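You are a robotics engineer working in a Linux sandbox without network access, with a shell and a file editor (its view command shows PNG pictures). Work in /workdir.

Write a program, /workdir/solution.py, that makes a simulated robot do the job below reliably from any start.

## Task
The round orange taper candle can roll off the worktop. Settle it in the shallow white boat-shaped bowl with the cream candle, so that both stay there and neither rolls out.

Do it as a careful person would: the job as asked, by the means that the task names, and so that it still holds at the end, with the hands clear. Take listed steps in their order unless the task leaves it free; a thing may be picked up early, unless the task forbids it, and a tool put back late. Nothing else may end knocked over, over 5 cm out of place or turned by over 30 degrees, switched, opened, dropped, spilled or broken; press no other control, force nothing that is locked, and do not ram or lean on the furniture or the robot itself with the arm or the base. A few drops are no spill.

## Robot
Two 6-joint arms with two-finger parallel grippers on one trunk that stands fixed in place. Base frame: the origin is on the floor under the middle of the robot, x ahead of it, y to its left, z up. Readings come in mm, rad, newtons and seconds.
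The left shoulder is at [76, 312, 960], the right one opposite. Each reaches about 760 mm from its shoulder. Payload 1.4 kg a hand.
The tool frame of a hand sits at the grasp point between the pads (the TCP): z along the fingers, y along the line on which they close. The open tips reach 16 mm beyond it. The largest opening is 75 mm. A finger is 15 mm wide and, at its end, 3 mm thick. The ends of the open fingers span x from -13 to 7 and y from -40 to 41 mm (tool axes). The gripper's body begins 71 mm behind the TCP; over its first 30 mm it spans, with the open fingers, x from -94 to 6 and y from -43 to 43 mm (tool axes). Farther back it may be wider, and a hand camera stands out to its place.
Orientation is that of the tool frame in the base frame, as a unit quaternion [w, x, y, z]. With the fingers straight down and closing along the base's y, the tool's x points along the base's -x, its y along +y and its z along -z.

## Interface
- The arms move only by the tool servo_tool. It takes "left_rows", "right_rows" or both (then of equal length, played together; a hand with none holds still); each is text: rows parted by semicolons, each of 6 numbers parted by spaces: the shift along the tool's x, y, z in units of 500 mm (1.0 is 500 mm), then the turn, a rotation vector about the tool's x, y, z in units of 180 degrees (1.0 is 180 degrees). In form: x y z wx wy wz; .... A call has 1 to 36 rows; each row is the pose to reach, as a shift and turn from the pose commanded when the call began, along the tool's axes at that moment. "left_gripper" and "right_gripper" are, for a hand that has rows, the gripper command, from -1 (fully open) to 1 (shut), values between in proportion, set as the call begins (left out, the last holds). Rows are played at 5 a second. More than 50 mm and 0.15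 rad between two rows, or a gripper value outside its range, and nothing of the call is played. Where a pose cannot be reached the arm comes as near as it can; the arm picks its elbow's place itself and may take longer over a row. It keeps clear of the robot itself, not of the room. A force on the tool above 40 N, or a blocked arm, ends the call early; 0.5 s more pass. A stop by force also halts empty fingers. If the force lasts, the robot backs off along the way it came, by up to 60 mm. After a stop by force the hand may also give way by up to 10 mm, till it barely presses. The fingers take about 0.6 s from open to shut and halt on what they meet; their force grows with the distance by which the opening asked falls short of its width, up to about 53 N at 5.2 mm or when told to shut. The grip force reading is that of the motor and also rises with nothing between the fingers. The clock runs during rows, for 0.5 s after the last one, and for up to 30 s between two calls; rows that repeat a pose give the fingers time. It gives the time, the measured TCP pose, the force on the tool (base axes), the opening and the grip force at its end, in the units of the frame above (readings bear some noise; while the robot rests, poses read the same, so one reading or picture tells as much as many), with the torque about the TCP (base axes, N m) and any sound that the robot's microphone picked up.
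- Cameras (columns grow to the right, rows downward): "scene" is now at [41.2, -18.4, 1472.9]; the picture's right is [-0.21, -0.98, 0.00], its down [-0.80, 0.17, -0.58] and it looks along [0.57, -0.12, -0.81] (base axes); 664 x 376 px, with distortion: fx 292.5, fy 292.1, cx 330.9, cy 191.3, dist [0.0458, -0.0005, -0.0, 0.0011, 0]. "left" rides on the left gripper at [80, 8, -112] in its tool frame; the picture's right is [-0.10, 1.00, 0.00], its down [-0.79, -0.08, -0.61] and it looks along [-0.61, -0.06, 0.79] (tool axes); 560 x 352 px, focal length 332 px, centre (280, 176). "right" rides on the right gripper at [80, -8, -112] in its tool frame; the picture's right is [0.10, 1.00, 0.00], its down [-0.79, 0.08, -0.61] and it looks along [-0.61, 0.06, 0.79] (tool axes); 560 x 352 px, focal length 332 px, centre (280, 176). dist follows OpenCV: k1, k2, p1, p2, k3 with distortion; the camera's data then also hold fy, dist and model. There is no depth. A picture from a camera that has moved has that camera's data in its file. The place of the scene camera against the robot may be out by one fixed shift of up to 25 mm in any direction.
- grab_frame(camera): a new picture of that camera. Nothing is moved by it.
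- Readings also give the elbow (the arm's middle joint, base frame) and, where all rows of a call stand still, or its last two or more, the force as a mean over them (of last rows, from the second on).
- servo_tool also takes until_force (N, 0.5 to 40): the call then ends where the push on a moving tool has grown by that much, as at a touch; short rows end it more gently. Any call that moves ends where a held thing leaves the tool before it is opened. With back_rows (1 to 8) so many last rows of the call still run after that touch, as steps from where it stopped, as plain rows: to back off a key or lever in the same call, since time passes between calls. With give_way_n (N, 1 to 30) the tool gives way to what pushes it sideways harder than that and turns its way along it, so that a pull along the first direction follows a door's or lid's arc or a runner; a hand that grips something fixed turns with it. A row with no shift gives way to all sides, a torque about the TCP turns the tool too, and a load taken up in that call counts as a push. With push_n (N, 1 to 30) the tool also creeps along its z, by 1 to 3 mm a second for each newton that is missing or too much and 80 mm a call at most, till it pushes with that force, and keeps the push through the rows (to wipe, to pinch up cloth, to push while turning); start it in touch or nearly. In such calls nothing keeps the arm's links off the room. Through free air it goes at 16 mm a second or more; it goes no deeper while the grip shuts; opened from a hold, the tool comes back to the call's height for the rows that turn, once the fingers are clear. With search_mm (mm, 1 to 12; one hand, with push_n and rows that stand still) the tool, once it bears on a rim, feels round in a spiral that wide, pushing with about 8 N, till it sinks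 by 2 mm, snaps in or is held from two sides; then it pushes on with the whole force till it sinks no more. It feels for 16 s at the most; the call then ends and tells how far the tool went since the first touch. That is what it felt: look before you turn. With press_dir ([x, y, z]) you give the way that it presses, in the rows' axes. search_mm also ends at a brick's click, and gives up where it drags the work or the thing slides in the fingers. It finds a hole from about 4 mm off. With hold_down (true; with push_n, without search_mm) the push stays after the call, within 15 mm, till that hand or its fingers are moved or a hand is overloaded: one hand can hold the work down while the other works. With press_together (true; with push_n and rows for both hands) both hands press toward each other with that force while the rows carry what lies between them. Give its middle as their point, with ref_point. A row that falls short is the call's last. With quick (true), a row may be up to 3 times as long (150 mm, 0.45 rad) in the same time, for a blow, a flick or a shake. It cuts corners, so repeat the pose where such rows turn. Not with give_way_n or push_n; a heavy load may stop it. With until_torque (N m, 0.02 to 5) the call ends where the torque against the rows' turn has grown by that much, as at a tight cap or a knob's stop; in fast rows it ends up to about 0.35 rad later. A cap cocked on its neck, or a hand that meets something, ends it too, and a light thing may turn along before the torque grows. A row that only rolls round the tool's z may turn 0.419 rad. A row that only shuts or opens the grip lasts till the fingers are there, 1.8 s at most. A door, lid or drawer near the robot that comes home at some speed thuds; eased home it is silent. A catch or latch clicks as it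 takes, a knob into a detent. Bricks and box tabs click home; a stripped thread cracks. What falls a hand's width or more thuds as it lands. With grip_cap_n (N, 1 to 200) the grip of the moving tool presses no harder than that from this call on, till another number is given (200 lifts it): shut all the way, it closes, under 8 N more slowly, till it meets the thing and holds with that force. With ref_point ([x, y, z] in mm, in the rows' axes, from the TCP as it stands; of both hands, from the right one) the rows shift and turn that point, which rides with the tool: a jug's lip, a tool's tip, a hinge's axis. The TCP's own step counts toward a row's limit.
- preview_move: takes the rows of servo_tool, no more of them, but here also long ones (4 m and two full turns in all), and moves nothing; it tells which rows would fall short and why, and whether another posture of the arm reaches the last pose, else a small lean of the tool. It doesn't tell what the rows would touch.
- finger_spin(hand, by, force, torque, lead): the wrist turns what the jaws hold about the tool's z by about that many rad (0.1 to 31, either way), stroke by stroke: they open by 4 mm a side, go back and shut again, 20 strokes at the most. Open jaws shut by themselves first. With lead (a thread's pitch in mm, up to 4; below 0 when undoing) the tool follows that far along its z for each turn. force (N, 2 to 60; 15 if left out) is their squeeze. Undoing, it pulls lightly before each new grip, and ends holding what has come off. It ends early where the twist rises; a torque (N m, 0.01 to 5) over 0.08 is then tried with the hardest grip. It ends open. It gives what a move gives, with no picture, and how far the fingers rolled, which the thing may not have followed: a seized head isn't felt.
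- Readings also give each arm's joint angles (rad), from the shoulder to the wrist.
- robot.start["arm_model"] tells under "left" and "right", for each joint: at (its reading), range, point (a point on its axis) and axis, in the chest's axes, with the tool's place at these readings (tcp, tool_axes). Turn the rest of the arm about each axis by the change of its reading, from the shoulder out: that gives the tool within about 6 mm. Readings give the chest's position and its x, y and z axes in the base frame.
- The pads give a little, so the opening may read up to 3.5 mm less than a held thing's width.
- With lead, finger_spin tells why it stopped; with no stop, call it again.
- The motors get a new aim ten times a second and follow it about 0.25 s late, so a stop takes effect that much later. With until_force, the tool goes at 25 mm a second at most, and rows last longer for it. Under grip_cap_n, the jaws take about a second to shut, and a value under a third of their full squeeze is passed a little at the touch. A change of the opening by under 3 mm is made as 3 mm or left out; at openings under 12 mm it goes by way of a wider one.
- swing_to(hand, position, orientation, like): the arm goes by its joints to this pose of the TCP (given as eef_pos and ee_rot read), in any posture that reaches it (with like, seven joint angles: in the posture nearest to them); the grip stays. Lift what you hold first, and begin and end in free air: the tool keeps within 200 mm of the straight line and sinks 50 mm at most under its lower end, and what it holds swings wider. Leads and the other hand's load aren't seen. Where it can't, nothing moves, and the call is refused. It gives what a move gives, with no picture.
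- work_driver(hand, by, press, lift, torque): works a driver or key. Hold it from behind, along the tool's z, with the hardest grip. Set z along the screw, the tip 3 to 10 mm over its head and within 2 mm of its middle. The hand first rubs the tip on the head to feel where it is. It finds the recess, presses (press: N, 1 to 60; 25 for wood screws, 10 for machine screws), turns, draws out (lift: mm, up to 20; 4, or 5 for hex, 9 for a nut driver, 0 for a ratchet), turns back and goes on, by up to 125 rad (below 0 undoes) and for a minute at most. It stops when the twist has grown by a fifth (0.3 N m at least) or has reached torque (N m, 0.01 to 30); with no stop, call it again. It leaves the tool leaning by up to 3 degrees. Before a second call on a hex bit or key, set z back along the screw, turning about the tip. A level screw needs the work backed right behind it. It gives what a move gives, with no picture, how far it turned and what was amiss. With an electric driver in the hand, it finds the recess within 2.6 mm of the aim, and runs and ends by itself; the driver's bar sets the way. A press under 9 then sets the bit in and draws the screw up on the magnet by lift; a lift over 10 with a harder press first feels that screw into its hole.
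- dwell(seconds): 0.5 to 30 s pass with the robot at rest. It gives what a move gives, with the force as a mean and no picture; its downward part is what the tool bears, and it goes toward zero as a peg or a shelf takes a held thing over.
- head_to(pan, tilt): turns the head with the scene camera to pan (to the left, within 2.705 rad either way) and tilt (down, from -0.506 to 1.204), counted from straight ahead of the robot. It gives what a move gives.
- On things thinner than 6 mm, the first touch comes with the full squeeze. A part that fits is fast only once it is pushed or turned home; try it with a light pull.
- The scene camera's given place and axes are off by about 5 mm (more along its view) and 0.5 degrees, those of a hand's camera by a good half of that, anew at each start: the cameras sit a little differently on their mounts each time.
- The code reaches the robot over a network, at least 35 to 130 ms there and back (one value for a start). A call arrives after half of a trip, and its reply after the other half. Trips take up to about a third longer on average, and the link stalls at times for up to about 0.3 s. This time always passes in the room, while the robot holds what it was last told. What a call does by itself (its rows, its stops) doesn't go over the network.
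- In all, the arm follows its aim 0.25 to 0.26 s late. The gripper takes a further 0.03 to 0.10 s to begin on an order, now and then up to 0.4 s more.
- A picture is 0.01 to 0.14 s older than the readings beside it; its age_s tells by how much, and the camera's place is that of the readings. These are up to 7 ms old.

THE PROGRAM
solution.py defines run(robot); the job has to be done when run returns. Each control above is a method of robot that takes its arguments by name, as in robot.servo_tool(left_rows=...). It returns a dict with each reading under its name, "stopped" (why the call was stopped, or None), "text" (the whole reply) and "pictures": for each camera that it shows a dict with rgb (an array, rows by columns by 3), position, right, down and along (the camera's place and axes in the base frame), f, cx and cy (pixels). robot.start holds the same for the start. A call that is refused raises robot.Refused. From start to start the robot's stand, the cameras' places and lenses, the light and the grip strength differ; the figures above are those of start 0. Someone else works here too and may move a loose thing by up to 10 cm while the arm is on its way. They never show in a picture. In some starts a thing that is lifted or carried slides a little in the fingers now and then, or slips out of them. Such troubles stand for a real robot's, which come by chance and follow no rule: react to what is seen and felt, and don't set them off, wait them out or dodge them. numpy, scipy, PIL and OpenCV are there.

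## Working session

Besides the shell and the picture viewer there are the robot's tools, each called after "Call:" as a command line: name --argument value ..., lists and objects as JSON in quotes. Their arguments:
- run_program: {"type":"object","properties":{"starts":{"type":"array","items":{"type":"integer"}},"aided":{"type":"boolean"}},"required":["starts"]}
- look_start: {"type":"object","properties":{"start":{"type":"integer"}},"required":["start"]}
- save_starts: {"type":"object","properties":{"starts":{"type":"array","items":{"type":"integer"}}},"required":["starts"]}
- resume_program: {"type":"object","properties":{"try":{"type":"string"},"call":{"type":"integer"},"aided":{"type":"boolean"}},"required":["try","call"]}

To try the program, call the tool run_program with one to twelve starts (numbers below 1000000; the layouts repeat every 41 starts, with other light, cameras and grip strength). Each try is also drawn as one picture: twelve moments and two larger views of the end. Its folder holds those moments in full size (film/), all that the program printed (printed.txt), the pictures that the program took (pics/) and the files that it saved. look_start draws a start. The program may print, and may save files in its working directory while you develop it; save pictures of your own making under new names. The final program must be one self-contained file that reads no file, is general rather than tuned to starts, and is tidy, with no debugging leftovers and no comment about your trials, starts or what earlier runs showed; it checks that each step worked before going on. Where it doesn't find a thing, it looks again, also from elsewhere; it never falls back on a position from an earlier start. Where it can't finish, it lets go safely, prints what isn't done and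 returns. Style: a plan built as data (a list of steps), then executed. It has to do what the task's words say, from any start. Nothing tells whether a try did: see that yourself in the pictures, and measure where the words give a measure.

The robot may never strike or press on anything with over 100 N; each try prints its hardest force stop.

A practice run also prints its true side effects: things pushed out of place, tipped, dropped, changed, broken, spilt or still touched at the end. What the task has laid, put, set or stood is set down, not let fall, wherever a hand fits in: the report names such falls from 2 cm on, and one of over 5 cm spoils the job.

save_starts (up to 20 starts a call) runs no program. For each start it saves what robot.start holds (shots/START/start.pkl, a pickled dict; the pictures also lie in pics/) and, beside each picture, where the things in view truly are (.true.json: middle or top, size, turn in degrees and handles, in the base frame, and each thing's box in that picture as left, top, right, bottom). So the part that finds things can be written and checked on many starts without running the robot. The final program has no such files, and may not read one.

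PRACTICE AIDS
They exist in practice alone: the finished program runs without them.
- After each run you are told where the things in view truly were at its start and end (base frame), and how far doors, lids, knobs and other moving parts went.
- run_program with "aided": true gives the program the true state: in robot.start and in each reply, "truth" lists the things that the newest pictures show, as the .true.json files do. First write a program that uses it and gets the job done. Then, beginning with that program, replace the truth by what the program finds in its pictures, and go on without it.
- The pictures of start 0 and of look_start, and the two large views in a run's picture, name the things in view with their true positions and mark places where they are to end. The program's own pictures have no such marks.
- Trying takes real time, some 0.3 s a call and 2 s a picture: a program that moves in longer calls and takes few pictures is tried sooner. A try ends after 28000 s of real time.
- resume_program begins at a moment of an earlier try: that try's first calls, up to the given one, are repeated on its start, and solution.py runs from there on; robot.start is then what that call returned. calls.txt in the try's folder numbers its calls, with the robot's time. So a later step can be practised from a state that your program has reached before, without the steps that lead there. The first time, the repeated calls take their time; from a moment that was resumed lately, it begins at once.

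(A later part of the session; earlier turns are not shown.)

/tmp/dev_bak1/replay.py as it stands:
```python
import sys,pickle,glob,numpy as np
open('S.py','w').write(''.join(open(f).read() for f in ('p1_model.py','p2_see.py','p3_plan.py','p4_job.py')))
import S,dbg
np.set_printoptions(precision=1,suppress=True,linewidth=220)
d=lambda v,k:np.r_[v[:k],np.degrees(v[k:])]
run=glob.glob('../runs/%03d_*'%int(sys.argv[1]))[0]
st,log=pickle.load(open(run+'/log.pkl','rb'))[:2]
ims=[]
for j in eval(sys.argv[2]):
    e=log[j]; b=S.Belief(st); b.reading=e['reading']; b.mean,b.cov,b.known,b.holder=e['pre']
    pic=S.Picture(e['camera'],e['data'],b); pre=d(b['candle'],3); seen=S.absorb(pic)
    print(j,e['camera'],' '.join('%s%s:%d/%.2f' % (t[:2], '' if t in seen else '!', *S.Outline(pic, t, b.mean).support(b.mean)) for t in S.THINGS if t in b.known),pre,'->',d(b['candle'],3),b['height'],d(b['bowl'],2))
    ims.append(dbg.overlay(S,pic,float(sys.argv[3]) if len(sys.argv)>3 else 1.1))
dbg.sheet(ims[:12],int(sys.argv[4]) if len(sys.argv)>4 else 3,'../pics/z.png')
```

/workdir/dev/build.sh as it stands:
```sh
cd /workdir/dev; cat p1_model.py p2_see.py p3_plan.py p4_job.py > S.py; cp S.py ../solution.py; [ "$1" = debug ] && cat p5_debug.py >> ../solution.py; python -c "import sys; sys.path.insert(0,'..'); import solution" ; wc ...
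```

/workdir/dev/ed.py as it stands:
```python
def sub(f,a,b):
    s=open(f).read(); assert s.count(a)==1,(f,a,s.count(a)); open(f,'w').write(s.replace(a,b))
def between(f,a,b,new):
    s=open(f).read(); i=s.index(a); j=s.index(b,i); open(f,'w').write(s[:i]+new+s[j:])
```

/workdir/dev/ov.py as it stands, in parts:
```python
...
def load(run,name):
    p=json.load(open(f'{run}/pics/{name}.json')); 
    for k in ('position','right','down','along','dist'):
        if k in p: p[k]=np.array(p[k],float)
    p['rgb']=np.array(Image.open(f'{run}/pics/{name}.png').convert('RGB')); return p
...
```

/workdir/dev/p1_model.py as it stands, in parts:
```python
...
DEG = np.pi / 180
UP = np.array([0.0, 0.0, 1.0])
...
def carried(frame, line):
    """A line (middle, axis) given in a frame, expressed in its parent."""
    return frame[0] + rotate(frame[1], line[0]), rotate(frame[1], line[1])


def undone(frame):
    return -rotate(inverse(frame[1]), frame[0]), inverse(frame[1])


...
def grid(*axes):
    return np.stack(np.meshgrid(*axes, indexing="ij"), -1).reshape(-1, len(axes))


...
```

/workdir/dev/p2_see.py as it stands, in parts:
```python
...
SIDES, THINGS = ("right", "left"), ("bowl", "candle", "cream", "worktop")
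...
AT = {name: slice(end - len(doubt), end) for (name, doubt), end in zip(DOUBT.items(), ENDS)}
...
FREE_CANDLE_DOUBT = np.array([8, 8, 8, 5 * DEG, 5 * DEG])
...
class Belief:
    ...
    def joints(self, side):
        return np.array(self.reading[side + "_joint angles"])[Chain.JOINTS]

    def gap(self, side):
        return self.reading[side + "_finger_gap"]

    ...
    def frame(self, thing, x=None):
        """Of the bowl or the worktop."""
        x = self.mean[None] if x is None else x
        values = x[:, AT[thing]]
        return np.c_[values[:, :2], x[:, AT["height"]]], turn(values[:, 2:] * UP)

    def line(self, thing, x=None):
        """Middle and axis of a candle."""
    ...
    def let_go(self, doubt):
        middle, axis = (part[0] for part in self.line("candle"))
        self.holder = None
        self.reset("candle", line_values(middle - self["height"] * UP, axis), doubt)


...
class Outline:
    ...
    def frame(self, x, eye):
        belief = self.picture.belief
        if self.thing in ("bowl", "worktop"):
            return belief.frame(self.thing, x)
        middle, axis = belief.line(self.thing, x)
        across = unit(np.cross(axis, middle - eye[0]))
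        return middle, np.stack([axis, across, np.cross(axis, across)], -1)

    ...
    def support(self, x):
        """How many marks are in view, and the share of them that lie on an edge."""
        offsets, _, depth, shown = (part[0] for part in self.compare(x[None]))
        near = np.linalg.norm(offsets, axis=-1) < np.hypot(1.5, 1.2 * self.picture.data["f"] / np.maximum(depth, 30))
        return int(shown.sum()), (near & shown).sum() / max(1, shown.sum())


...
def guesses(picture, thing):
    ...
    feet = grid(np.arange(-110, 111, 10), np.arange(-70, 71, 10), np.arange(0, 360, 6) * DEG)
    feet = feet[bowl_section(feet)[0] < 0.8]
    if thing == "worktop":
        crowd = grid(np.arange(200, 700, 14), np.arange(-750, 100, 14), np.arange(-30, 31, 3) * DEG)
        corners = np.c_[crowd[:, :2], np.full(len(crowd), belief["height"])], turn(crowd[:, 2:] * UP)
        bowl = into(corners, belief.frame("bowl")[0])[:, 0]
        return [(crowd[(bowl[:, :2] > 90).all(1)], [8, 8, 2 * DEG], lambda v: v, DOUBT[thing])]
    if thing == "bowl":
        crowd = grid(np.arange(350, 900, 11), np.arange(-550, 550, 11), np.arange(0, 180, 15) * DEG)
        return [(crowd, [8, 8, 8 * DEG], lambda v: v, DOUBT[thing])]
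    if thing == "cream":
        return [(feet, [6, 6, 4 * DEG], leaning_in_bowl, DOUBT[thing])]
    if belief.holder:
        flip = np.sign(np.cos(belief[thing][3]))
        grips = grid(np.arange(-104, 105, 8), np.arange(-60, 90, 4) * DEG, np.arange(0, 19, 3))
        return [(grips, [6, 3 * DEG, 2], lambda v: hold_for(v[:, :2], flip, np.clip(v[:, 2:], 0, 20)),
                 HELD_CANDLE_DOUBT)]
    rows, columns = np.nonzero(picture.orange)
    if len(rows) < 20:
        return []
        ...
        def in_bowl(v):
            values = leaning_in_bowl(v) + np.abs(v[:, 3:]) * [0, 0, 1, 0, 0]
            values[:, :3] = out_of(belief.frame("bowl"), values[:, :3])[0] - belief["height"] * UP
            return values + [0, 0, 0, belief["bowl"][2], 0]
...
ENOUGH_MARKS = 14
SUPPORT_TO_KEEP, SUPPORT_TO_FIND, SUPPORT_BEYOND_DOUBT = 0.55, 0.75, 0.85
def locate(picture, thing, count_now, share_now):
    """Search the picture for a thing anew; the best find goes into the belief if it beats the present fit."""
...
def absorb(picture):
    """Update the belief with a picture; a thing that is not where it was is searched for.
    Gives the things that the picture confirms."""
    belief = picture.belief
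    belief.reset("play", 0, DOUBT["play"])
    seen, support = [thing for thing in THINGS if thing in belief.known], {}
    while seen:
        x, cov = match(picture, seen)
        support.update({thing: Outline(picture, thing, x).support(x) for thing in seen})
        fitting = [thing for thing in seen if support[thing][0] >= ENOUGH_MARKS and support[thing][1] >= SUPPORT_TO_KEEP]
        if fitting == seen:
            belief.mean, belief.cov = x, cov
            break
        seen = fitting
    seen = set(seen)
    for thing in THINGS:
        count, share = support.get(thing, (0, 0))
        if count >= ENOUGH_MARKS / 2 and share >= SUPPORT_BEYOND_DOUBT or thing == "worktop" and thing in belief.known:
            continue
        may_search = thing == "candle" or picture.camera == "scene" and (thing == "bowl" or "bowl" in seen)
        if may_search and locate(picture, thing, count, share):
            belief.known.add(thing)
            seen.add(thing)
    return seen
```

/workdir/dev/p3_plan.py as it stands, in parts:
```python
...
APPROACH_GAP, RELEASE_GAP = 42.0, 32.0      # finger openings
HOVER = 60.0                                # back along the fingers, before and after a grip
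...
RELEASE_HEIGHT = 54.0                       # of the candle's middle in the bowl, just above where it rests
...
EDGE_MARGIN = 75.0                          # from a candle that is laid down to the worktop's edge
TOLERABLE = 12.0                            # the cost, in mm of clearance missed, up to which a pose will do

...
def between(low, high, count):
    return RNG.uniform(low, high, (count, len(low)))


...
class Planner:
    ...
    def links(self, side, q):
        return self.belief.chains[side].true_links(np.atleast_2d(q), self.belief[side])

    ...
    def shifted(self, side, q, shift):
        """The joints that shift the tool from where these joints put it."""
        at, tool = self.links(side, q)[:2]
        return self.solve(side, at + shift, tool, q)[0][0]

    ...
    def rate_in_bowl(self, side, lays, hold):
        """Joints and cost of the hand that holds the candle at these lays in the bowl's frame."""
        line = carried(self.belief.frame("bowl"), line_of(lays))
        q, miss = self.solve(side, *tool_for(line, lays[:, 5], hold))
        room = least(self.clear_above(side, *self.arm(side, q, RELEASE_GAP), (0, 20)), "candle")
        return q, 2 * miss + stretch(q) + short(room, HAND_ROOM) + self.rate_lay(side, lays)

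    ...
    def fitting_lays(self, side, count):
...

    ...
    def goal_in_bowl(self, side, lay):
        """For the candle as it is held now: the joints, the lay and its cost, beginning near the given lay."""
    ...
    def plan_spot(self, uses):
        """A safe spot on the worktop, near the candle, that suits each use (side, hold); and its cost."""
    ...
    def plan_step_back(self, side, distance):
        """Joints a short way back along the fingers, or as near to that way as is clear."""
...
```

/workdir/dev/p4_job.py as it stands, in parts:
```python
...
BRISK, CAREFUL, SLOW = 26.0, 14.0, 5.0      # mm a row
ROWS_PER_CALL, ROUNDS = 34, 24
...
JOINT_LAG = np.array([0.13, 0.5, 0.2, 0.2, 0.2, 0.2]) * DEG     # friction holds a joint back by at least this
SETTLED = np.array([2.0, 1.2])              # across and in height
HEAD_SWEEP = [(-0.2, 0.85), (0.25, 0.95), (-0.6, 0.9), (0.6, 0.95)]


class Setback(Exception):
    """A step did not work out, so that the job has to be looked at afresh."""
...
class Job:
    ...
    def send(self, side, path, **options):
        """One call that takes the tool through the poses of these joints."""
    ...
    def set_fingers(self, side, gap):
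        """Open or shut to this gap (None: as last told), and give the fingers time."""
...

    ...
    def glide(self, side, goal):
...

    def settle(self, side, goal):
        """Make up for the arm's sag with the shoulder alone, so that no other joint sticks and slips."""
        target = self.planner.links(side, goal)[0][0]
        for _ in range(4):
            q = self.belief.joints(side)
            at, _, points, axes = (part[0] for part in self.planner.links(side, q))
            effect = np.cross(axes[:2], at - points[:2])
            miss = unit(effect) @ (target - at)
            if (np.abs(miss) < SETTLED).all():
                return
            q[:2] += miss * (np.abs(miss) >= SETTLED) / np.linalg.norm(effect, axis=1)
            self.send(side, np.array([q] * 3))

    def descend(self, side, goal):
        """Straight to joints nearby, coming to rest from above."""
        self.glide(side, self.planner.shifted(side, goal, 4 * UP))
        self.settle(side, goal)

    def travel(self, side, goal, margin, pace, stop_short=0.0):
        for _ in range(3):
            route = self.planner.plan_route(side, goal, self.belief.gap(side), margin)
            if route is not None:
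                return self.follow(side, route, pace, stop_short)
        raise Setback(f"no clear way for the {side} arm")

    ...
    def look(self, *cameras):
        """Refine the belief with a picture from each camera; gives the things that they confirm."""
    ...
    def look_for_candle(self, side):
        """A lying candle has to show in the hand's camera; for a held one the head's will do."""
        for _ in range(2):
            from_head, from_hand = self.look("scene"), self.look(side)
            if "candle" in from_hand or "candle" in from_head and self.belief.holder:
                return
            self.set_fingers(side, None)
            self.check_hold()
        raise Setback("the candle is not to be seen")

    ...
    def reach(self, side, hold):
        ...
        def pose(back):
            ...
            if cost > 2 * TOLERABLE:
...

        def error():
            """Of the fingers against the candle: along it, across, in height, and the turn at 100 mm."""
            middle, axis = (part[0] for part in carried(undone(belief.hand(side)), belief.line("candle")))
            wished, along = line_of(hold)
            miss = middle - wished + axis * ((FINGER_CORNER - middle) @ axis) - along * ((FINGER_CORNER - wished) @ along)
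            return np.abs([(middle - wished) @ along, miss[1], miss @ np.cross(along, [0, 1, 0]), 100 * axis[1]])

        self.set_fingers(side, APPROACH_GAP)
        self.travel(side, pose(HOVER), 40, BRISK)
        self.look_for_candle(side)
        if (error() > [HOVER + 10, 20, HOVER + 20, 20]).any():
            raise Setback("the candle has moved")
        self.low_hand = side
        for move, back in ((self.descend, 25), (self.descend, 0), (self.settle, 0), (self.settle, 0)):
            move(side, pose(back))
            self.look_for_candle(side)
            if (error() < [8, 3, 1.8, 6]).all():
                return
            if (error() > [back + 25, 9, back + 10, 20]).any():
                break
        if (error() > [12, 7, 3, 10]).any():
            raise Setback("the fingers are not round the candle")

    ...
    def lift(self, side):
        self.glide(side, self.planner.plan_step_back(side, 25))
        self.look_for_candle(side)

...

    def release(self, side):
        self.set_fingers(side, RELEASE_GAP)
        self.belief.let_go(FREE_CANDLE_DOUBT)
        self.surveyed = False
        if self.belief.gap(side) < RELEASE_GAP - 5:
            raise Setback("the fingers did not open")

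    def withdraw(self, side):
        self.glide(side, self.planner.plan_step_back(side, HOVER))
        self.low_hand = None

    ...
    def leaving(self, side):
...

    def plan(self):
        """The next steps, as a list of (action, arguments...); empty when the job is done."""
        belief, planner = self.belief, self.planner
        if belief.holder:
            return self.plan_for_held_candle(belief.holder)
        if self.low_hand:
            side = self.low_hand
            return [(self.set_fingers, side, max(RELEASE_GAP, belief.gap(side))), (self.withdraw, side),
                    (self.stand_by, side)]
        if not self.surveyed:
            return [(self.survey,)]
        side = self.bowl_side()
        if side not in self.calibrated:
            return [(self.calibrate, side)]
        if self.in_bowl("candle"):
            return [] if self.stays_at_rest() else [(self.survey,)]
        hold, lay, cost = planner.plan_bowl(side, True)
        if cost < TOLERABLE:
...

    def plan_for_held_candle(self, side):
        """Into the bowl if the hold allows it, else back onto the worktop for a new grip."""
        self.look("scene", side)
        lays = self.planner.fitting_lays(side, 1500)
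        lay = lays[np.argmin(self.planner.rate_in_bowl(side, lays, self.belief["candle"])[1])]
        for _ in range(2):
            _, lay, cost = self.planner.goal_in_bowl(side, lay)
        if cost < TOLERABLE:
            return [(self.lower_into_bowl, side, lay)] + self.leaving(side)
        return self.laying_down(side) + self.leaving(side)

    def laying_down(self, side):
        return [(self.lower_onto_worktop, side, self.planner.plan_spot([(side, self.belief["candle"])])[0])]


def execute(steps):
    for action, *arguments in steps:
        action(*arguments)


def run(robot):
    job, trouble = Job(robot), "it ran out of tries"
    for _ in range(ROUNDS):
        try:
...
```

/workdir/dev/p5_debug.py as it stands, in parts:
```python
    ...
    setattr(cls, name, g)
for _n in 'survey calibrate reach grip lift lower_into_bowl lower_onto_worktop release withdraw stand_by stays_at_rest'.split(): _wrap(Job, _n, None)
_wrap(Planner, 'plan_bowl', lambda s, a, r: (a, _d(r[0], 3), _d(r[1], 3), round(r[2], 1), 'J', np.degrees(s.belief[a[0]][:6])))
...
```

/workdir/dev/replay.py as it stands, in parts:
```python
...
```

View /workdir/runs/008_start0/film.png

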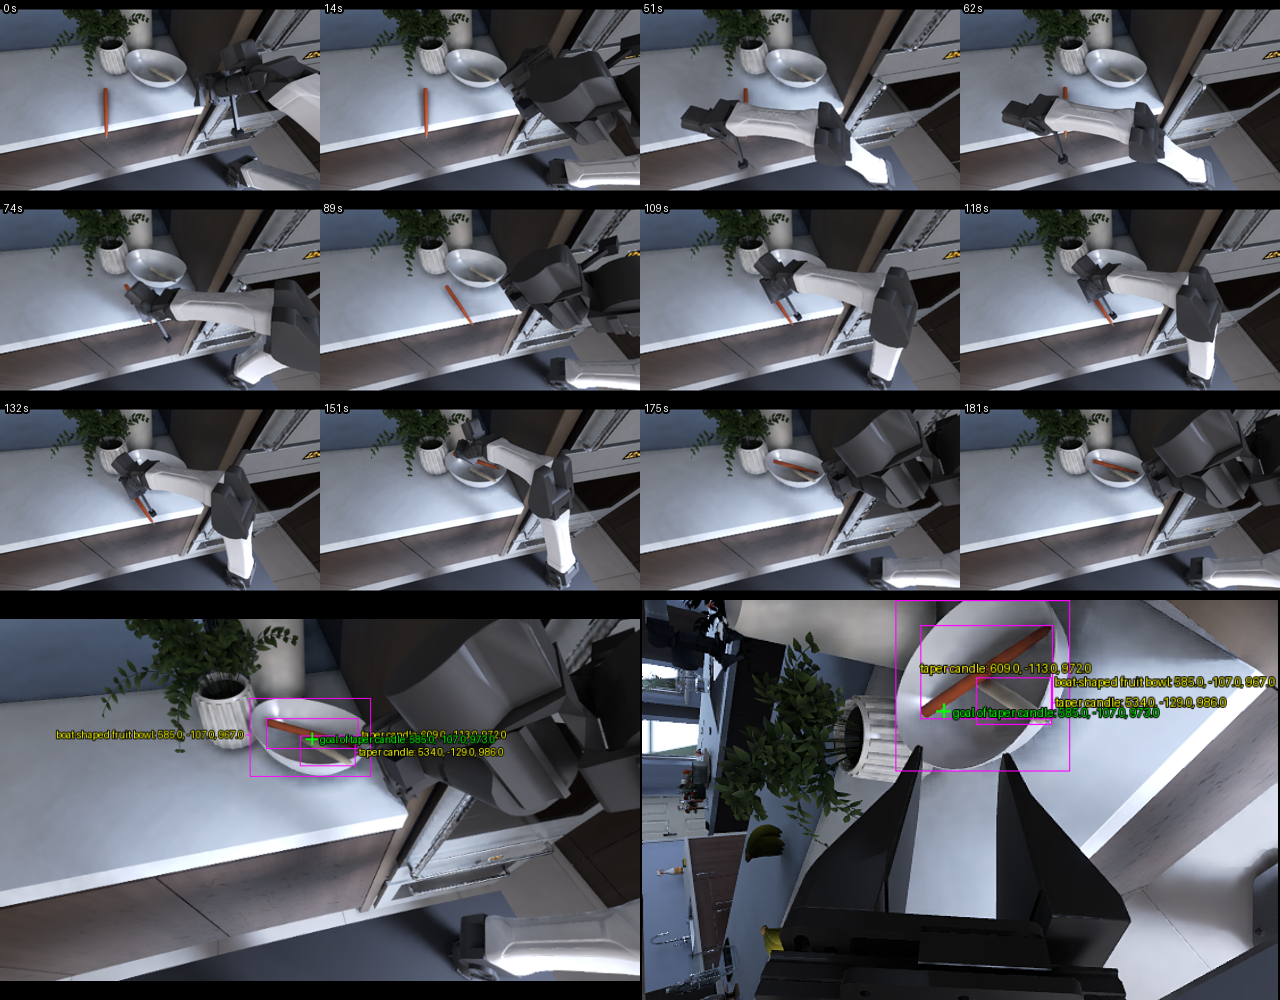

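```bash
cd /workdir/dev && python - <<'E'
from ed import *
# --- searching only where it makes sense
between('p2_see.py','''    for thing in THINGS:
        count, share = support.get''','''    return seen
''','''    for thing in THINGS:
        count, share = support.get(thing, (0, 0))
        if thing in belief.known:
            in_view = count >= ENOUGH_MARKS / 2
            if thing == "worktop" or (share >= SUPPORT_BEYOND_DOUBT if in_view else thing != "candle"):
                continue
        may_search = thing == "candle" or picture.camera == "scene" and (thing == "bowl" or "bowl" in seen)
        if may_search and locate(picture, thing, count, share):
            belief.known.add(thing)
            seen.add(thing)
''')
sub('p2_see.py','''        crowd = grid(np.arange(350, 900, 11), np.arange(-550, 550, 11), np.arange(0, 180, 15) * DEG)
        return''','''        crowd = grid(np.arange(350, 900, 11), np.arange(-550, 550, 11), np.arange(0, 180, 15) * DEG)
        if thing in belief.known:
            crowd = belief[thing] + grid(*[np.arange(-120, 121, 8)] * 2, np.arange(-60, 61, 10) * DEG)
        return''')

between('p4_job.py','    def settle(','    def descend(','''    def settle(self, side, goal):
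        """Make up for the arm's sag with the shoulder alone, so that no other joint sticks and slips.
        What does not yield to a light push is left as it is."""
        target, lost_way = self.planner.links(side, goal)[0][0], 0
        for _ in range(5):
            q = self.belief.joints(side)
            at, _, points, axes = (part[0] for part in self.planner.links(side, q))
            effect = np.cross(axes[:2], at - points[:2])
            levers = np.linalg.norm(effect, axis=1)
            miss = effect @ (target - at) / levers
            miss[np.abs(miss) < SETTLED] = 0
            if not miss.any() or lost_way > LIGHT_PUSH:
                return
            q[:2] += miss / levers
            self.send(side, np.array([q] * 3))
            lost_way += np.abs((q - self.belief.joints(side))[:2] * levers).max()

''')
sub('p4_job.py','''SETTLED = np.array([2.0, 1.2])              # across and in height
''','''SETTLED = np.array([2.0, 1.2])              # across and in height
LIGHT_PUSH = 8.0                            # how far the aim may lie beyond what the hand touches
''')
sub('p4_job.py','''    def travel(''','''    def back_off(self, side, distance):
        """Up a little, so that the hand does not dip as it sets off, then back along the fingers."""
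        self.settle(side, self.planner.shifted(side, self.belief.joints(side), 5 * UP))
        self.glide(side, self.planner.plan_step_back(side, distance))

    def travel(''')
sub('p4_job.py','self.glide(side, self.planner.plan_step_back(side, 25))','self.back_off(side, 25)')
sub('p4_job.py','self.glide(side, self.planner.plan_step_back(side, HOVER))','self.back_off(side, HOVER)')
sub('p4_job.py','''            if "candle" in from_hand or "candle" in from_head and self.belief.holder:
                return
''','''            if "candle" in from_hand or "candle" in from_head and self.belief.holder:
                return from_head | from_hand
''')
sub('p4_job.py','''        self.travel(side, pose(HOVER), 40, BRISK)
''','''        self.low_hand = side
        self.travel(side, pose(HOVER), 40, BRISK)
''')
sub('p4_job.py','''        self.low_hand = side
        for move''','''        for move''')
sub('p4_job.py','''            self.look_for_candle(side)
            middle, axis = (part[0] for part in carried(undone(belief.frame("bowl")), belief.line("candle")))
            if not stop_short and self.in_bowl("candle") and middle[2] < max(lay[2], RELEASE_HEIGHT - 2) + 3:
''','''            if "bowl" not in self.look_for_candle(side):
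                raise Setback("the bowl is not to be seen")
            height = belief.line("candle")[0][0, 2] - belief["height"][0]
            if not stop_short and self.in_bowl("candle") and height < max(lay[2], RELEASE_HEIGHT) + 3:
''')
between('p4_job.py','    def plan_for_held_candle(','def execute(','''    def plan_for_held_candle(self, side):
        """Into the bowl if that is in sight and the hold allows it, else back onto the worktop."""
        if "bowl" in self.look("scene", side):
            lays = self.planner.fitting_lays(side, 1500)
            lay = lays[np.argmin(self.planner.rate_in_bowl(side, lays, self.belief["candle"])[1])]
            for _ in range(3):
                _, lay, cost = self.planner.goal_in_bowl(side, lay)
            if cost < TOLERABLE:
                return [(self.lower_into_bowl, side, lay)] + self.leaving(side)
        return self.laying_down(side) + self.leaving(side)

    def laying_down(self, side):
        return [(self.lower_onto_worktop, side, self.planner.plan_spot([(side, self.belief["candle"])])[0])]

    def plan_to_give_up(self):
        """The steps that leave the hands empty and clear."""
        side = self.low_hand
        if self.belief.holder:
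            return self.laying_down(side) + [(self.release, side), (self.withdraw, side)]
        return [(self.open_up, side), (self.withdraw, side)] if side else []


''')
sub('p4_job.py','''            return [(self.set_fingers, side, max(RELEASE_GAP, belief.gap(side))), (self.withdraw, side),
                    (self.stand_by, side)]
''','''            return [(self.open_up, side), (self.withdraw, side), (self.stand_by, side), (self.survey,)]
''')
sub('p4_job.py','''    def release(self, side):
        self.set_fingers(side, RELEASE_GAP)
        self.belief.let_go(FREE_CANDLE_DOUBT)
        self.surveyed = False
        if self.belief.gap(side) < RELEASE_GAP - 5:
            raise Setback("the fingers did not open")
''','''    def open_up(self, side):
        self.set_fingers(side, max(RELEASE_GAP, self.belief.gap(side)))
        if self.belief.gap(side) < RELEASE_GAP - 5:
            raise Setback("the fingers did not open")

    def release(self, side):
        self.open_up(side)
        self.belief.let_go(FREE_CANDLE_DOUBT)
        self.surveyed = False
''')
s=open('p4_job.py').read(); s=s[:s.index('def execute(')]+'''def execute(job, plan, rounds):
    """Plan and carry out the steps, afresh after each setback. Gives None once the plan is empty,
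    else the last trouble."""
    trouble = "too many steps"
    for _ in range(rounds):
        try:
            steps = plan()
            if not steps:
                return None
            for action, *arguments in steps:
                action(*arguments)
        except (Setback, job.robot.Refused) as setback:
            job.surveyed, trouble = False, str(setback)
            print("Setback:", trouble)
    return trouble


def run(robot):
    job = Job(robot)
    trouble = execute(job, job.plan, ROUNDS)
    if trouble is None:
        print("Done: both candles lie at rest in the bowl.")
        return
    print(f"Not done: the orange candle is not known to rest in the bowl with the cream one ({trouble}).")
    if execute(job, job.plan_to_give_up, 5):
        print("Not done: the hand found no safe way to let go and move clear.")
'''
open('p4_job.py','w').write(s)
sub('p3_plan.py','TOLERABLE = 12.0 ','TOLERABLE = 10.0 ')
E
sed -i "s/withdraw stand_by/open_up withdraw stand_by/" p5_debug.py
sh build.sh debug; grep -v '^   #' ../runs/008_start2/printed.txt | cut -c1-200 | grep -v 'send\|plan_route\|goal_\|set_fing';grep -v '^   #' ../runs/008_start5/printed.txt | cut -c1-200 | grep -v 'plan_route\|set_fing'
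```

```text
1364 S.py
survey
calibrate right
    plan_bowl (('right', True), array([ 25.6,   0. , -11.1,   0. , -40. ]), array([ 14.3, -20.6,  55.2, 187.4,  -3.1,  45.3]), np.float64(15.2), 'J', array([ 0.1, -0.1, -0.1, -6.4, -0.4, -1.6])) (12.1
    plan_bowl (('right', False), array([ 33.4,   0. , -13.9,   0. , -36. ]), array([  23.9,  -17.8,   54.1, -162.1,  -12. ,   43.7]), np.float64(1.3), 'J', array([ 0.1, -0.1, -0.1, -6.4, -0.4, -1.6]))
    plan_spot (array([ 75. , 292.7, 201.5]), np.float64(1.4)) (0.8s)
    plan_shift ('right', array([ -3. ,   0. ,  12.9,   0. , -40. ]), np.float64(0.6)) (1.4s)
    plan_shift ('left', array([-66.2,   0. ,  66. ,   0. , -40. ]), np.float64(3.8)) (1.2s)
reach right [ -3.    0.   12.9   0.  -40. ]
grip right
lift right
lower_onto_worktop right [ 75.  292.7   3.5]
release right
withdraw right
stand_by right
survey
    plan_bowl (('right', True), array([ 35.7,   0. , -18. ,   0. , -38.5]), array([  24.1,  -17. ,   54. , -161.5,  -11.8,   43.2]), np.float64(0.6), 'J', array([ 0.5, -0.4, -0.2, -5.9,  0.4, -1.6])) 
reach right [ 35.7   0.  -18.    0.  -38.5]
grip right
lift right
lower_into_bowl right [  24.1  -17.    54.  -161.5  -11.8   43.2]
release right
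withdraw right
stand_by right
survey
stays_at_rest
Done: both candles lie at rest in the bowl.
survey
calibrate right
    send (20, 'err', array([-0.9,  0.8, -0.2]), 'F', [1.7, -0.9, -1.0], 'gap', 75.0) (0.0s)
    plan_bowl (('right', True), array([ 28.7,   0. , -13.7,   0. , -40. ]), array([  9.3, -17.6,  53.3, 188.4,   0.8,  33.6]), np.float64(0.5), 'J', array([ 0.1,  0.2,  0.2,  0.6, -1. , -3.7])) (11.8s
reach right [ 28.7   0.  -13.7   0.  -40. ]
    goal_lying (array([ 46. ,  52.1,  41.9,  49.9, 115.2,  43.1]), np.float64(0.3)) (0.0s)
    send (19, 'err', array([ 1.4, -1.7, -0.5]), 'F', [-2.0, -3.0, -0.7], 'gap', 41.9) (0.0s)
    goal_lying (array([ 47.6,  51.6,  44.3,  48.6, 116.6,  44.8]), np.float64(0.0)) (0.0s)
    send (9, 'err', array([0.7, 0.9, 4.9]), 'F', [0.1, -0.7, 1.9], 'gap', 41.9) (0.0s)
    send (3, 'err', array([ 0.2,  0.5, -5.5]), 'F', [-2.7, -3.7, -1.1], 'gap', 41.9) (0.0s)
    send (3, 'err', array([ 0.6, -0. , -0.9]), 'F', [-4.7, -6.7, -3.2], 'gap', 41.9) (0.0s)
    goal_lying (array([ 47.6,  52. ,  43.4,  49.1, 116.7,  44.9]), np.float64(0.0)) (0.0s)
    send (7, 'err', array([-0.9, -1.6,  2.9]), 'F', [-5.5, -6.4, -1.3], 'gap', 41.9) (0.0s)
    send (3, 'err', array([ 1.4,  1.5, -1.2]), 'F', [-5.5, -4.8, -1.1], 'gap', 41.9) (0.0s)
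grip right
lift right
    send (8, 'err', array([-1.9, -1.5, -3.9]), 'F', [-4.7, -5.6, -1.5], 'gap', 18.0) (0.0s)
lower_into_bowl right [  9.3 -17.6  53.3 188.4   0.8  33.6]
    goal_in_bowl (array([ 16.9,  41.9,  60.2,  26.7,  83.2, -49.4]), array([  9. , -18.3,  52.4, 188.4,   0.8,  34. ]), np.float64(-0.1)) (0.6s)
    send (29, 'err', array([-4.3,  0.4, -5.5]), 'F', [-0.9, 1.0, 0.1], 'gap', 18.0) (0.0s)
    goal_in_bowl (array([ 16.2,  48.4,  43.9,  42.9,  83.8, -44.7]), array([  6.5, -12.5,  55.9, 184.7,   4. ,  26.9]), np.float64(2.0)) (0.6s)
    send (8, 'err', array([ 1.4, -0.6,  6.7]), 'F', [-6.0, -0.9, -1.7], 'gap', 18.0) (0.0s)
    goal_in_bowl (array([  9.8,  46.1,  44.9,  50.9,  74.6, -58.2]), array([ -8.4, -25.6,  55.3, 193.7,  11.4,  25.7]), np.float64(21.4)) (0.6s)
Setback: as the candle is held now, the hand has no room in the bowl
    goal_in_bowl (array([ 16.2,  47.7,  43.8,  45.6,  82.9, -53. ]), array([   4. ,  -11.6,   58.4, -168.8,    7.8,   29.8]), np.float64(3.8)) (0.7s)
    goal_in_bowl (array([ 16.4,  48.1,  43.4,  45.3,  83.9, -49.8]), array([   4.2,  -10.9,   57. , -171.6,    6.9,   28.9]), np.float64(2.5)) (0.6s)
lower_into_bowl right [   4.2  -10.9   57.  -171.6    6.9   28.9]
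    goal_in_bowl (array([ 16.5,  48.1,  43.5,  44.9,  84.7, -49. ]), array([   4.2,  -11.3,   56.9, -172.6,    6.7,   29. ]), np.float64(2.4)) (0.6s)
    goal_in_bowl (array([ 16.5,  48.2,  43.5,  44.4,  85. , -48.4]), array([   4.5,  -12.2,   56.8, -173.3,    6.4,   29. ]), np.float64(2.2)) (0.7s)
    send (3, 'err', array([-0.2,  0.5, -2.5]), 'F', [-4.4, -0.8, -1.0], 'gap', 18.0) (0.0s)
    goal_in_bowl (array([ 16.3,  48.4,  43.7,  43.2,  84.9, -46.8]), array([   5. ,  -14.8,   55.6, -174.6,    5.1,   28.7]), np.float64(1.4)) (0.7s)
    send (8, 'err', array([ 1.7, -1.2,  4.8]), 'F', [-5.6, -1.1, -2.5], 'gap', 18.0) (0.0s)
    send (3, 'err', array([-0.2,  0.5,  2.8]), 'F', [-13.2, -4.6, -3.3], 'gap', 18.0) (0.0s)
    send (3, 'err', array([-0.2,  0.5,  2.3]), 'F', [-13.5, -4.4, -2.9], 'gap', 18.0) (0.0s)
    send (3, 'err', array([ 0.3, -0.8,  2.7]), 'F', [0.8, -0.4, 3.2], 'gap', 18.0) (0.0s)
    send (3, 'err', array([-0.2, -0.1, -0. ]), 'F', [-9.2, -2.2, -1.0], 'gap', 18.0) (0.0s)
release right
withdraw right
    send (15, 'err', array([  2.7,   2.5, -10.7]), 'F', [3.6, -0.5, 0.0], 'gap', 31.9) (0.0s)
stand_by right
    send (16, 'err', array([-2.5,  2.8,  5.2]), 'F', [0.4, 0.7, 0.8], 'gap', 31.9) (0.0s)
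survey
stays_at_rest
Done: both candles lie at rest in the bowl.
```

```bash
cd /workdir && cut -c1-330 runs/008_start5/printed.txt | sed -e 's/array//g; s/np.float64//g' | grep '#\|goal_in' | sed -n 8,30p; cd dev; cat > cr.py <<'E'
import sys,pickle,numpy as np,S
np.set_printoptions(precision=1,suppress=True,linewidth=220)
st,log=pickle.load(open('../runs/'+sys.argv[1]+'/log.pkl','rb'))[:2]
for j,e in enumerate(log):
    m=e['post'][0]; c=m[S.AT['cream']]; a=m[S.AT['right']]
    print(j,e['camera'],c[:3],np.degrees(c[3:]),'J',np.degrees(a[:6]),a[6:12],np.degrees(a[12:]),'scene',m[:3],np.degrees(m[3:6]))
E
python cr.py 008_start5
```

```text
   #7 scene t=47 bo:80/0.97 ca!:7/0.86 cr:64/0.98 wo:33/0.97 h [925.9] bowl [ 633.5 -158.3   52.6] cand [ 467.3   97.9  934.5 -179.4   -1.4] inbowl [102.4 287.7   8.6 128.   -1.4]   TRUE [475, 99, 929]-90/92 [635, -158, 967]-128/0 [584, -180, 986]-85/66
   #8 right t=47 bo!:13/0.38 ca:47/0.89 cr!:0/0.00 wo!:0/0.00 h [925.8] bowl [ 633.3 -158.6   52.6] cand [ 467.9   96.1  934.3 -179.7   -1.3] inbowl [101.7 286.2   8.5 127.7  -1.3]   TRUE [475, 99, 929]-90/92 [635, -158, 967]-128/0 [584, -180, 986]-85/66
   #9 scene t=54 bo:80/0.95 ca!:6/1.00 cr:64/0.98 wo:34/0.97 h [925.9] bowl [ 633.2 -158.7   52.5] cand [ 461.    98.2  955.3 -179.4   -0.5] inbowl [ 98.9 293.   29.4 128.1  -0.5] hold [ 29.1   0.  -14.4   0.  -40. ]  TRUE [471, 99, 949]-90/91 [635, -158, 967]-128/0 [584, -180, 986]-85/66
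   #10 right t=54 bo!:18/0.28 ca:26/1.00 cr!:0/0.00 wo!:0/0.00 h [926.1] bowl [ 633.1 -158.6   52.5] cand [ 461.3   98.4  954.6 -179.6   -0.5] inbowl [ 99.1 292.8  28.5 127.9  -0.5] hold [ 29.4   0.1 -13.7   0.2 -40. ]  TRUE [471, 99, 949]-90/91 [635, -158, 967]-128/0 [584, -180, 986]-85/66
    goal_in_bowl (([ 16.9,  41.9,  60.2,  26.7,  83.2, -49.4]), ([  9. , -18.3,  52.4, 188.4,   0.8,  34. ]), (-0.1)) (0.6s)
   #11 scene t=65 bo:38/0.89 ca:26/1.00 cr:64/0.98 wo:28/1.00 h [926.2] bowl [ 632.9 -159.8   52.2] cand [ 615.  -163.8 1076.1 -124.6    0.3] inbowl [ -14.2   11.7  149.9 -176.8    0.3] hold [ 24.2   0.   -9.7   0.  -39.6]  TRUE [616, -159, 1076]-34/89 [635, -158, 967]-128/0 [584, -180, 986]-85/66
   #12 right t=65 bo:26/0.88 ca:26/0.92 cr!:0/0.00 wo!:0/0.00 h [926.2] bowl [ 633.  -159.8   52.2] cand [ 614.1 -163.4 1077.  -124.9    0.4] inbowl [ -14.4   12.7  150.8 -177.     0.4] hold [ 23.9   0.1 -10.3   0.3 -40. ]  TRUE [616, -159, 1076]-34/89 [635, -158, 967]-128/0 [584, -180, 986]-85/66
    goal_in_bowl (([ 16.2,  48.4,  43.9,  42.9,  83.8, -44.7]), ([  6.5, -12.5,  55.9, 184.7,   4. ,  26.9]), (2.0)) (0.6s)
   #13 scene t=71 bo:38/0.89 ca:25/1.00 cr:59/1.00 wo:27/1.00 h [926.3] bowl [ 633.3 -159.4   52.1] cand [ 645.7 -172.5 1018.8 -124.3    1.4] inbowl [  -2.7  -17.8   92.5 -176.4    1.4] hold [ 24.4   0.2  -9.9   0.4 -39.1]  TRUE [647, -168, 1017]-31/87 [635, -158, 967]-128/0 [584, -180, 986]-85/66
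   #14 right t=71 bo:25/0.96 ca:30/0.87 cr!:12/0.75 wo!:0/0.00 h [926.5] bowl [ 633.5 -159.5   52.1] cand [ 663.4 -144.1 1019.8 -125.9    5.9] inbowl [  30.5  -14.1   93.3 -177.9    5.9] hold [ -2.9   0.4   9.3  -0.8 -43.6]  TRUE [647, -168, 1017]-31/87 [635, -158, 967]-128/0 [584, -180, 986]-85/66
    goal_in_bowl (([  9.8,  46.1,  44.9,  50.9,  74.6, -58.2]), ([ -8.4, -25.6,  55.3, 193.7,  11.4,  25.7]), (21.4)) (0.6s)
   #15 scene t=71 bo:38/0.89 ca:28/1.00 cr:53/1.00 wo:27/1.00 h [926.5] bowl [ 633.5 -159.4   52.1] cand [ 651.1 -171.4 1013.4 -125.     3. ] inbowl [   1.3  -21.2   86.9 -177.1    3. ] hold [ 25.3  -0.1  -2.2   0.2 -40.7]  TRUE [647, -168, 1017]-31/87 [635, -158, 967]-128/0 [584, -180, 986]-85/66
   #16 right t=71 bo:25/0.92 ca:27/0.89 cr!:14/0.64 wo!:0/0.00 h [925.8] bowl [ 634.5 -159.4   52.1] cand [ 647.9 -170.5 1016.4 -124.6    2.1] inbowl [  -0.5  -17.4   90.6 -176.7    2.1] hold [ 23.4   1.   -5.7   0.4 -39.7]  TRUE [647, -168, 1017]-31/87 [635, -158, 967]-128/0 [584, -180, 986]-85/66
    goal_in_bowl (([ 16.2,  47.7,  43.8,  45.6,  82.9, -53. ]), ([   4. ,  -11.6,   58.4, -168.8,    7.8,   29.8]), (3.8)) (0.7s)
    goal_in_bowl (([ 16.4,  48.1,  43.4,  45.3,  83.9, -49.8]), ([   4.2,  -10.9,   57. , -171.6,    6.9,   28.9]), (2.5)) (0.6s)
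    goal_in_bowl (([ 16.5,  48.1,  43.5,  44.9,  84.7, -49. ]), ([   4.2,  -11.3,   56.9, -172.6,    6.7,   29. ]), (2.4)) (0.6s)
   #17 scene t=71 bo:38/0.89 ca:26/1.00 cr:53/1.00 wo:27/1.00 h [925.8] bowl [ 634.6 -159.3   52.1] cand [ 647.4 -171.2 1016.5 -124.7    2.3] inbowl [  -1.5  -17.5   90.7 -176.8    2.3] hold [ 24.    1.   -6.2   0.4 -40. ]  TRUE [647, -168, 1017]-31/87 [635, -158, 967]-128/0 [584, -180, 986]-85/66
   #18 right t=71 bo:24/0.92 ca:28/0.86 cr!:16/0.56 wo!:0/0.00 h [925.7] bowl [ 634.6 -159.2   52.1] cand [ 647.8 -171.  1016.4 -124.7    2.1] inbowl [  -1.2  -17.6   90.6 -176.7    2.1] hold [ 23.8   0.9  -5.9   0.5 -39.8]  TRUE [648, -168, 1017]-31/87 [635, -158, 967]-128/0 [584, -180, 986]-85/66
    goal_in_bowl (([ 16.5,  48.2,  43.5,  44.4,  85. , -48.4]), ([   4.5,  -12.2,   56.8, -173.3,    6.4,   29. ]), (2.2)) (0.7s)
   #19 scene t=86 bo:38/0.89 ca:30/0.97 cr:48/1.00 wo:27/1.00 h [925.7] bowl [ 634.6 -159.1   52.1] cand [ 645.7 -172.5 1009.7 -124.7    3.3] inbowl [  -3.8  -17.    83.9 -176.8    3.3] hold [ 24.7   0.8  -6.9   0.5 -40. ]  TRUE [646, -169, 1010]-30/86 [635, -158, 967]-128/0 [584, -180, 986]-85/66
   #20 right t=86 bo:23/0.91 ca:28/0.82 cr:18/0.94 wo!:0/0.00 h [925.7] bowl [ 634.5 -159.4   52. ] cand [ 645.6 -172.2 1009.8 -124.7    3. ] inbowl [  -3.3  -16.6   84.1 -176.7    3. ] hold [ 25.    0.8  -7.1   0.6 -39.5]  TRUE [646, -169, 1010]-30/86 [635, -158, 967]-128/0 [584, -180, 986]-85/66
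    goal_in_bowl (([ 16.3,  48.4,  43.7,  43.2,  84.9, -46.8]), ([   5. ,  -14.8,   55.6, -174.6,    5.1,   28.7]), (1.4)) (0.7s)
   #21 scene t=98 bo:36/0.94 ca:24/1.00 cr:22/1.00 wo:26/1.00 h [925.8] bowl [ 634.1 -159.6   52. ] cand [ 651.3 -166.   982.4 -122.5    5.2] inbowl [   5.5  -17.5   56.6 -174.5    5.2] hold [ 25.1   0.6  -7.8   0.7 -39.3]  TRUE [653, -165, 983]-27/86 [635, -158, 967]-128/0 [584, -180, 986]-85/66
0 scene [-50.1  28.8  64.2] [144.9  24.6] J [0. 0. 0. 0. 0. 0.] [0. 0. 0. 0. 0. 0.] [0. 0. 0.] scene [ 4.   0.8 -3.5] [ 0.1  0.1 -0. ]
1 scene [-50.1  28.9  64.2] [145.   24.6] J [0. 0. 0. 0. 0. 0.] [0. 0. 0. 0. 0. 0.] [0. 0. 0.] scene [ 4.   0.5 -3.5] [ 0.2  0.  -0. ]
2 right [-52.   27.   62.6] [146.5  23.9] J [ 0.1  0.2  0.2  0.6 -1.  -3.7] [ 3.1  0.2 -0.8  0.  -0.2  0.4] [ 0.  0. -0.] scene [-10.1  -0.7   1.1] [ 0.4 -0.1 -0.2]
3 scene [-51.4  26.9  62.3] [146.4  23.9] J [ 0.1  0.2  0.2  0.6 -1.  -3.7] [ 3.2  0.1 -0.8  0.  -0.2  0.4] [ 0.  0. -0.] scene [-10.7  -0.6   1.2] [ 0.4 -0.1 -0.2]
4 right [-51.1  26.9  61.8] [146.  24.] J [-0.  -0.2  0.2  1.7 -0.7 -4.2] [ 3.5 -0.8 -0.1 -1.  -0.4  0.3] [ 0.1 -0.2 -0. ] scene [-11.5   2.5  -0.9] [ 0.4  0.1 -0.2]
5 scene [-50.8  26.9  61.8] [146.   24.1] J [-0.  -0.2  0.2  1.7 -0.7 -4.2] [ 3.5 -0.7 -0.1 -1.  -0.4  0.3] [ 0.1 -0.2 -0. ] scene [-11.3   1.9  -1.1] [ 0.4  0.1 -0.2]
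6 right [-50.8  26.8  61.7] [146.   24.1] J [-0.  -0.2  0.2  1.7 -0.7 -4.2] [ 3.5 -0.8 -0.1 -1.1 -0.4  0.3] [ 0.1 -0.2 -0. ] scene [-11.3   2.1  -1.1] [ 0.4  0.1 -0.2]
7 scene [-50.6  26.6  61.8] [146.   24.1] J [-0.  -0.2  0.2  1.7 -0.7 -4.2] [ 3.4 -0.7 -0.1 -1.1 -0.4  0.3] [ 0.1 -0.2 -0. ] scene [-11.2   1.8  -1.2] [ 0.4  0.1 -0.1]
8 right [-50.6  26.6  61.8] [146.   24.1] J [ 0.  -0.3  0.2  1.7 -0.7 -4.1] [ 3.4 -0.7  0.  -1.  -0.5  0.3] [ 0.1 -0.2 -0. ] scene [-11.3   1.7  -1.2] [ 0.4  0.1 -0.2]
9 scene [-50.4  26.5  61.8] [146.   24.2] J [ 0.  -0.3  0.2  1.8 -0.7 -4.1] [ 3.4 -0.6  0.1 -1.1 -0.5  0.3] [ 0.1 -0.2 -0. ] scene [-11.2   1.3  -1.5] [ 0.5  0.1 -0.2]
10 right [-50.4  26.5  61.8] [146.   24.2] J [ 0.  -0.3  0.2  1.7 -0.7 -4.1] [ 3.4 -0.6  0.  -1.2 -0.5  0.1] [ 0.1 -0.2 -0. ] scene [-11.3   1.3  -1.4] [ 0.5  0.1 -0.2]
11 scene [-50.3  26.5  62. ] [146.   24.3] J [ 0.4 -0.3  0.2  2.  -0.5 -3.8] [ 3.3  0.2 -0.1 -1.2 -0.5 -0.1] [ 0.2 -0.2  0. ] scene [-11.3   1.2  -1.8] [ 0.5  0.  -0.3]
12 right [-50.3  26.4  62. ] [146.1  24.3] J [ 0.5 -0.3  0.2  1.9 -0.6 -3.8] [ 3.3  0.2 -0.1 -1.3 -0.6  0. ] [ 0.2 -0.2  0. ] scene [-11.2   1.2  -1.9] [ 0.5  0.  -0.3]
13 scene [-50.2  26.3  62.1] [146.   24.2] J [ 0.5 -0.2  0.2  1.8 -0.5 -3.7] [ 3.   0.2 -0.2 -1.5 -0.5  0.1] [ 0.2 -0.2 -0. ] scene [-10.8   1.5  -2.3] [ 0.5 -0.  -0.3]
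14 right [-50.2  26.3  62.2] [146.1  24.2] J [ 0.5 -0.2  0.2  1.8 -0.4 -3.8] [ 2.9  0.3 -0.  -1.6 -0.8 -0.1] [ 0.2 -0.2  0. ] scene [-10.6   1.4  -2.3] [ 0.5 -0.  -0.3]
15 scene [-50.2  26.1  62.2] [146.   24.2] J [ 0.5 -0.2  0.2  1.8 -0.4 -3.8] [ 2.9  0.3 -0.  -1.6 -0.8 -0. ] [ 0.2 -0.2  0. ] scene [-10.6   1.3  -2.5] [ 0.5 -0.  -0.3]
16 right [-50.2  26.   62.1] [146.1  24.2] J [ 0.5 -0.2  0.2  1.9 -0.4 -3.9] [ 2.5  0.2  0.1 -1.2 -1.2  0.8] [ 0.2 -0.1  0. ] scene [-9.7  1.1 -3.2] [ 0.5 -0.  -0.3]
17 scene [-50.2  25.8  62.1] [146.   24.2] J [ 0.5 -0.2  0.2  1.8 -0.5 -3.9] [ 2.4  0.1  0.2 -1.2 -1.2  0.9] [ 0.2 -0.1  0. ] scene [-9.6  1.  -3.4] [ 0.5 -0.  -0.3]
18 right [-50.2  25.8  62.1] [146.   24.2] J [ 0.5 -0.2  0.2  1.8 -0.5 -3.9] [ 2.3  0.1  0.2 -1.2 -1.2  0.9] [ 0.2 -0.1  0. ] scene [-9.6  1.1 -3.4] [ 0.5 -0.  -0.3]
19 scene [-50.1  25.7  62.1] [146.   24.2] J [ 0.5 -0.2  0.2  1.9 -0.5 -3.9] [ 2.3  0.   0.2 -1.2 -1.2  0.9] [ 0.2 -0.1  0. ] scene [-9.6  1.1 -3.5] [ 0.5 -0.  -0.3]
20 right [-50.3  25.3  62. ] [145.9  24.2] J [ 0.6 -0.2  0.2  1.9 -0.3 -3.9] [ 2.5  0.3  0.3 -1.5 -1.2  1.1] [ 0.2 -0.1  0. ] scene [-9.6  1.3 -3.6] [ 0.5 -0.1 -0.3]
21 scene [-50.3  25.5  62. ] [145.9  24.2] J [ 0.5 -0.3  0.2  2.  -0.3 -3.9] [ 2.7  0.4  0.3 -1.4 -1.2  1. ] [ 0.2 -0.1  0. ] scene [-10.    1.   -3.3] [ 0.5 -0.  -0.3]
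22 right [-49.9  25.5  62.3] [145.9  24.1] J [ 0.5 -0.3  0.2  1.9 -0.2 -4. ] [ 2.4  0.2  0.2 -1.4 -1.1  1. ] [ 0.2 -0.1  0. ] scene [-9.6  1.  -3.5] [ 0.5 -0.  -0.3]
23 scene [-50.   25.7  62.2] [145.9  24.2] J [ 0.5 -0.2  0.2  1.8 -0.2 -4. ] [ 3.2  0.9  0.2 -1.4 -1.1  1.1] [ 0.2 -0.1  0. ] scene [-8.7  1.4 -3.6] [ 0.5 -0.1 -0.3]
24 right [-50.6  25.8  62.3] [145.9  24. ] J [ 0.5 -0.2  0.4  1.5 -0.8 -3.6] [ 2.7  2.5 -0.3 -1.7 -1.1  1. ] [ 0.2 -0.1  0. ] scene [-10.4   2.1  -2. ] [ 0.5  0.  -0.2]
25 scene [-50.6  25.9  62.2] [145.9  24. ] J [ 0.4 -0.2  0.4  1.4 -0.8 -3.6] [ 2.6  2.5 -0.3 -1.7 -1.1  1. ] [ 0.2 -0.1  0. ] scene [-10.4   1.9  -2.1] [ 0.5  0.  -0.2]
26 right [-51.1  26.2  62.4] [146.   23.9] J [ 0.5 -0.3  0.4  1.4 -0.8 -3.5] [ 2.9  2.4 -0.3 -1.7 -1.1  1. ] [ 0.2 -0.1  0. ] scene [-10.5   1.9  -2.3] [ 0.5 -0.  -0.2]
```

```bash
cd /workdir/dev && python replay.py 008_start5 "[12,14,16,20,22,8]" 1.2 3
```

```text
12 right bo:26/0.88 ca:26/0.92 cr!:0/0.00 wo!:0/0.00 [ 24.2   0.   -9.7   0.  -39.6] -> [ 23.9   0.1 -10.3   0.3 -40. ] [926.2] [ 633.  -159.8   52.2]
14 right bo:25/0.96 ca:30/0.90 cr!:12/0.75 wo!:0/0.00 [ 24.4   0.2  -9.9   0.4 -39.1] -> [ -2.    0.4   8.6  -0.8 -43.5] [926.6] [ 633.5 -159.5   52.1]
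16 right bo:25/0.92 ca:27/0.89 cr!:14/0.64 wo!:0/0.00 [ 25.3  -0.1  -2.2   0.2 -40.7] -> [ 23.4   1.   -5.7   0.4 -39.7] [925.8] [ 634.5 -159.4   52.1]
20 right bo:23/0.91 ca:28/0.82 cr:18/0.94 wo!:0/0.00 [ 24.7   0.8  -6.9   0.5 -40. ] -> [ 25.    0.8  -7.1   0.6 -39.5] [925.7] [ 634.5 -159.4   52. ]
22 right bo:17/0.76 ca:27/0.93 cr:22/0.82 wo!:0/0.00 [ 25.1   0.6  -7.8   0.7 -39.3] -> [ 23.5   0.5  -6.8   0.8 -38.6] [925.8] [ 634.6 -158.9   52. ]
8 right bo!:13/0.38 ca:47/0.89 cr!:0/0.00 wo!:0/0.00 [467.3  97.9   8.6 180.6  -1.4] -> [467.9  96.1   8.5 180.3  -1.3] [925.8] [ 633.3 -158.6   52.6]
```

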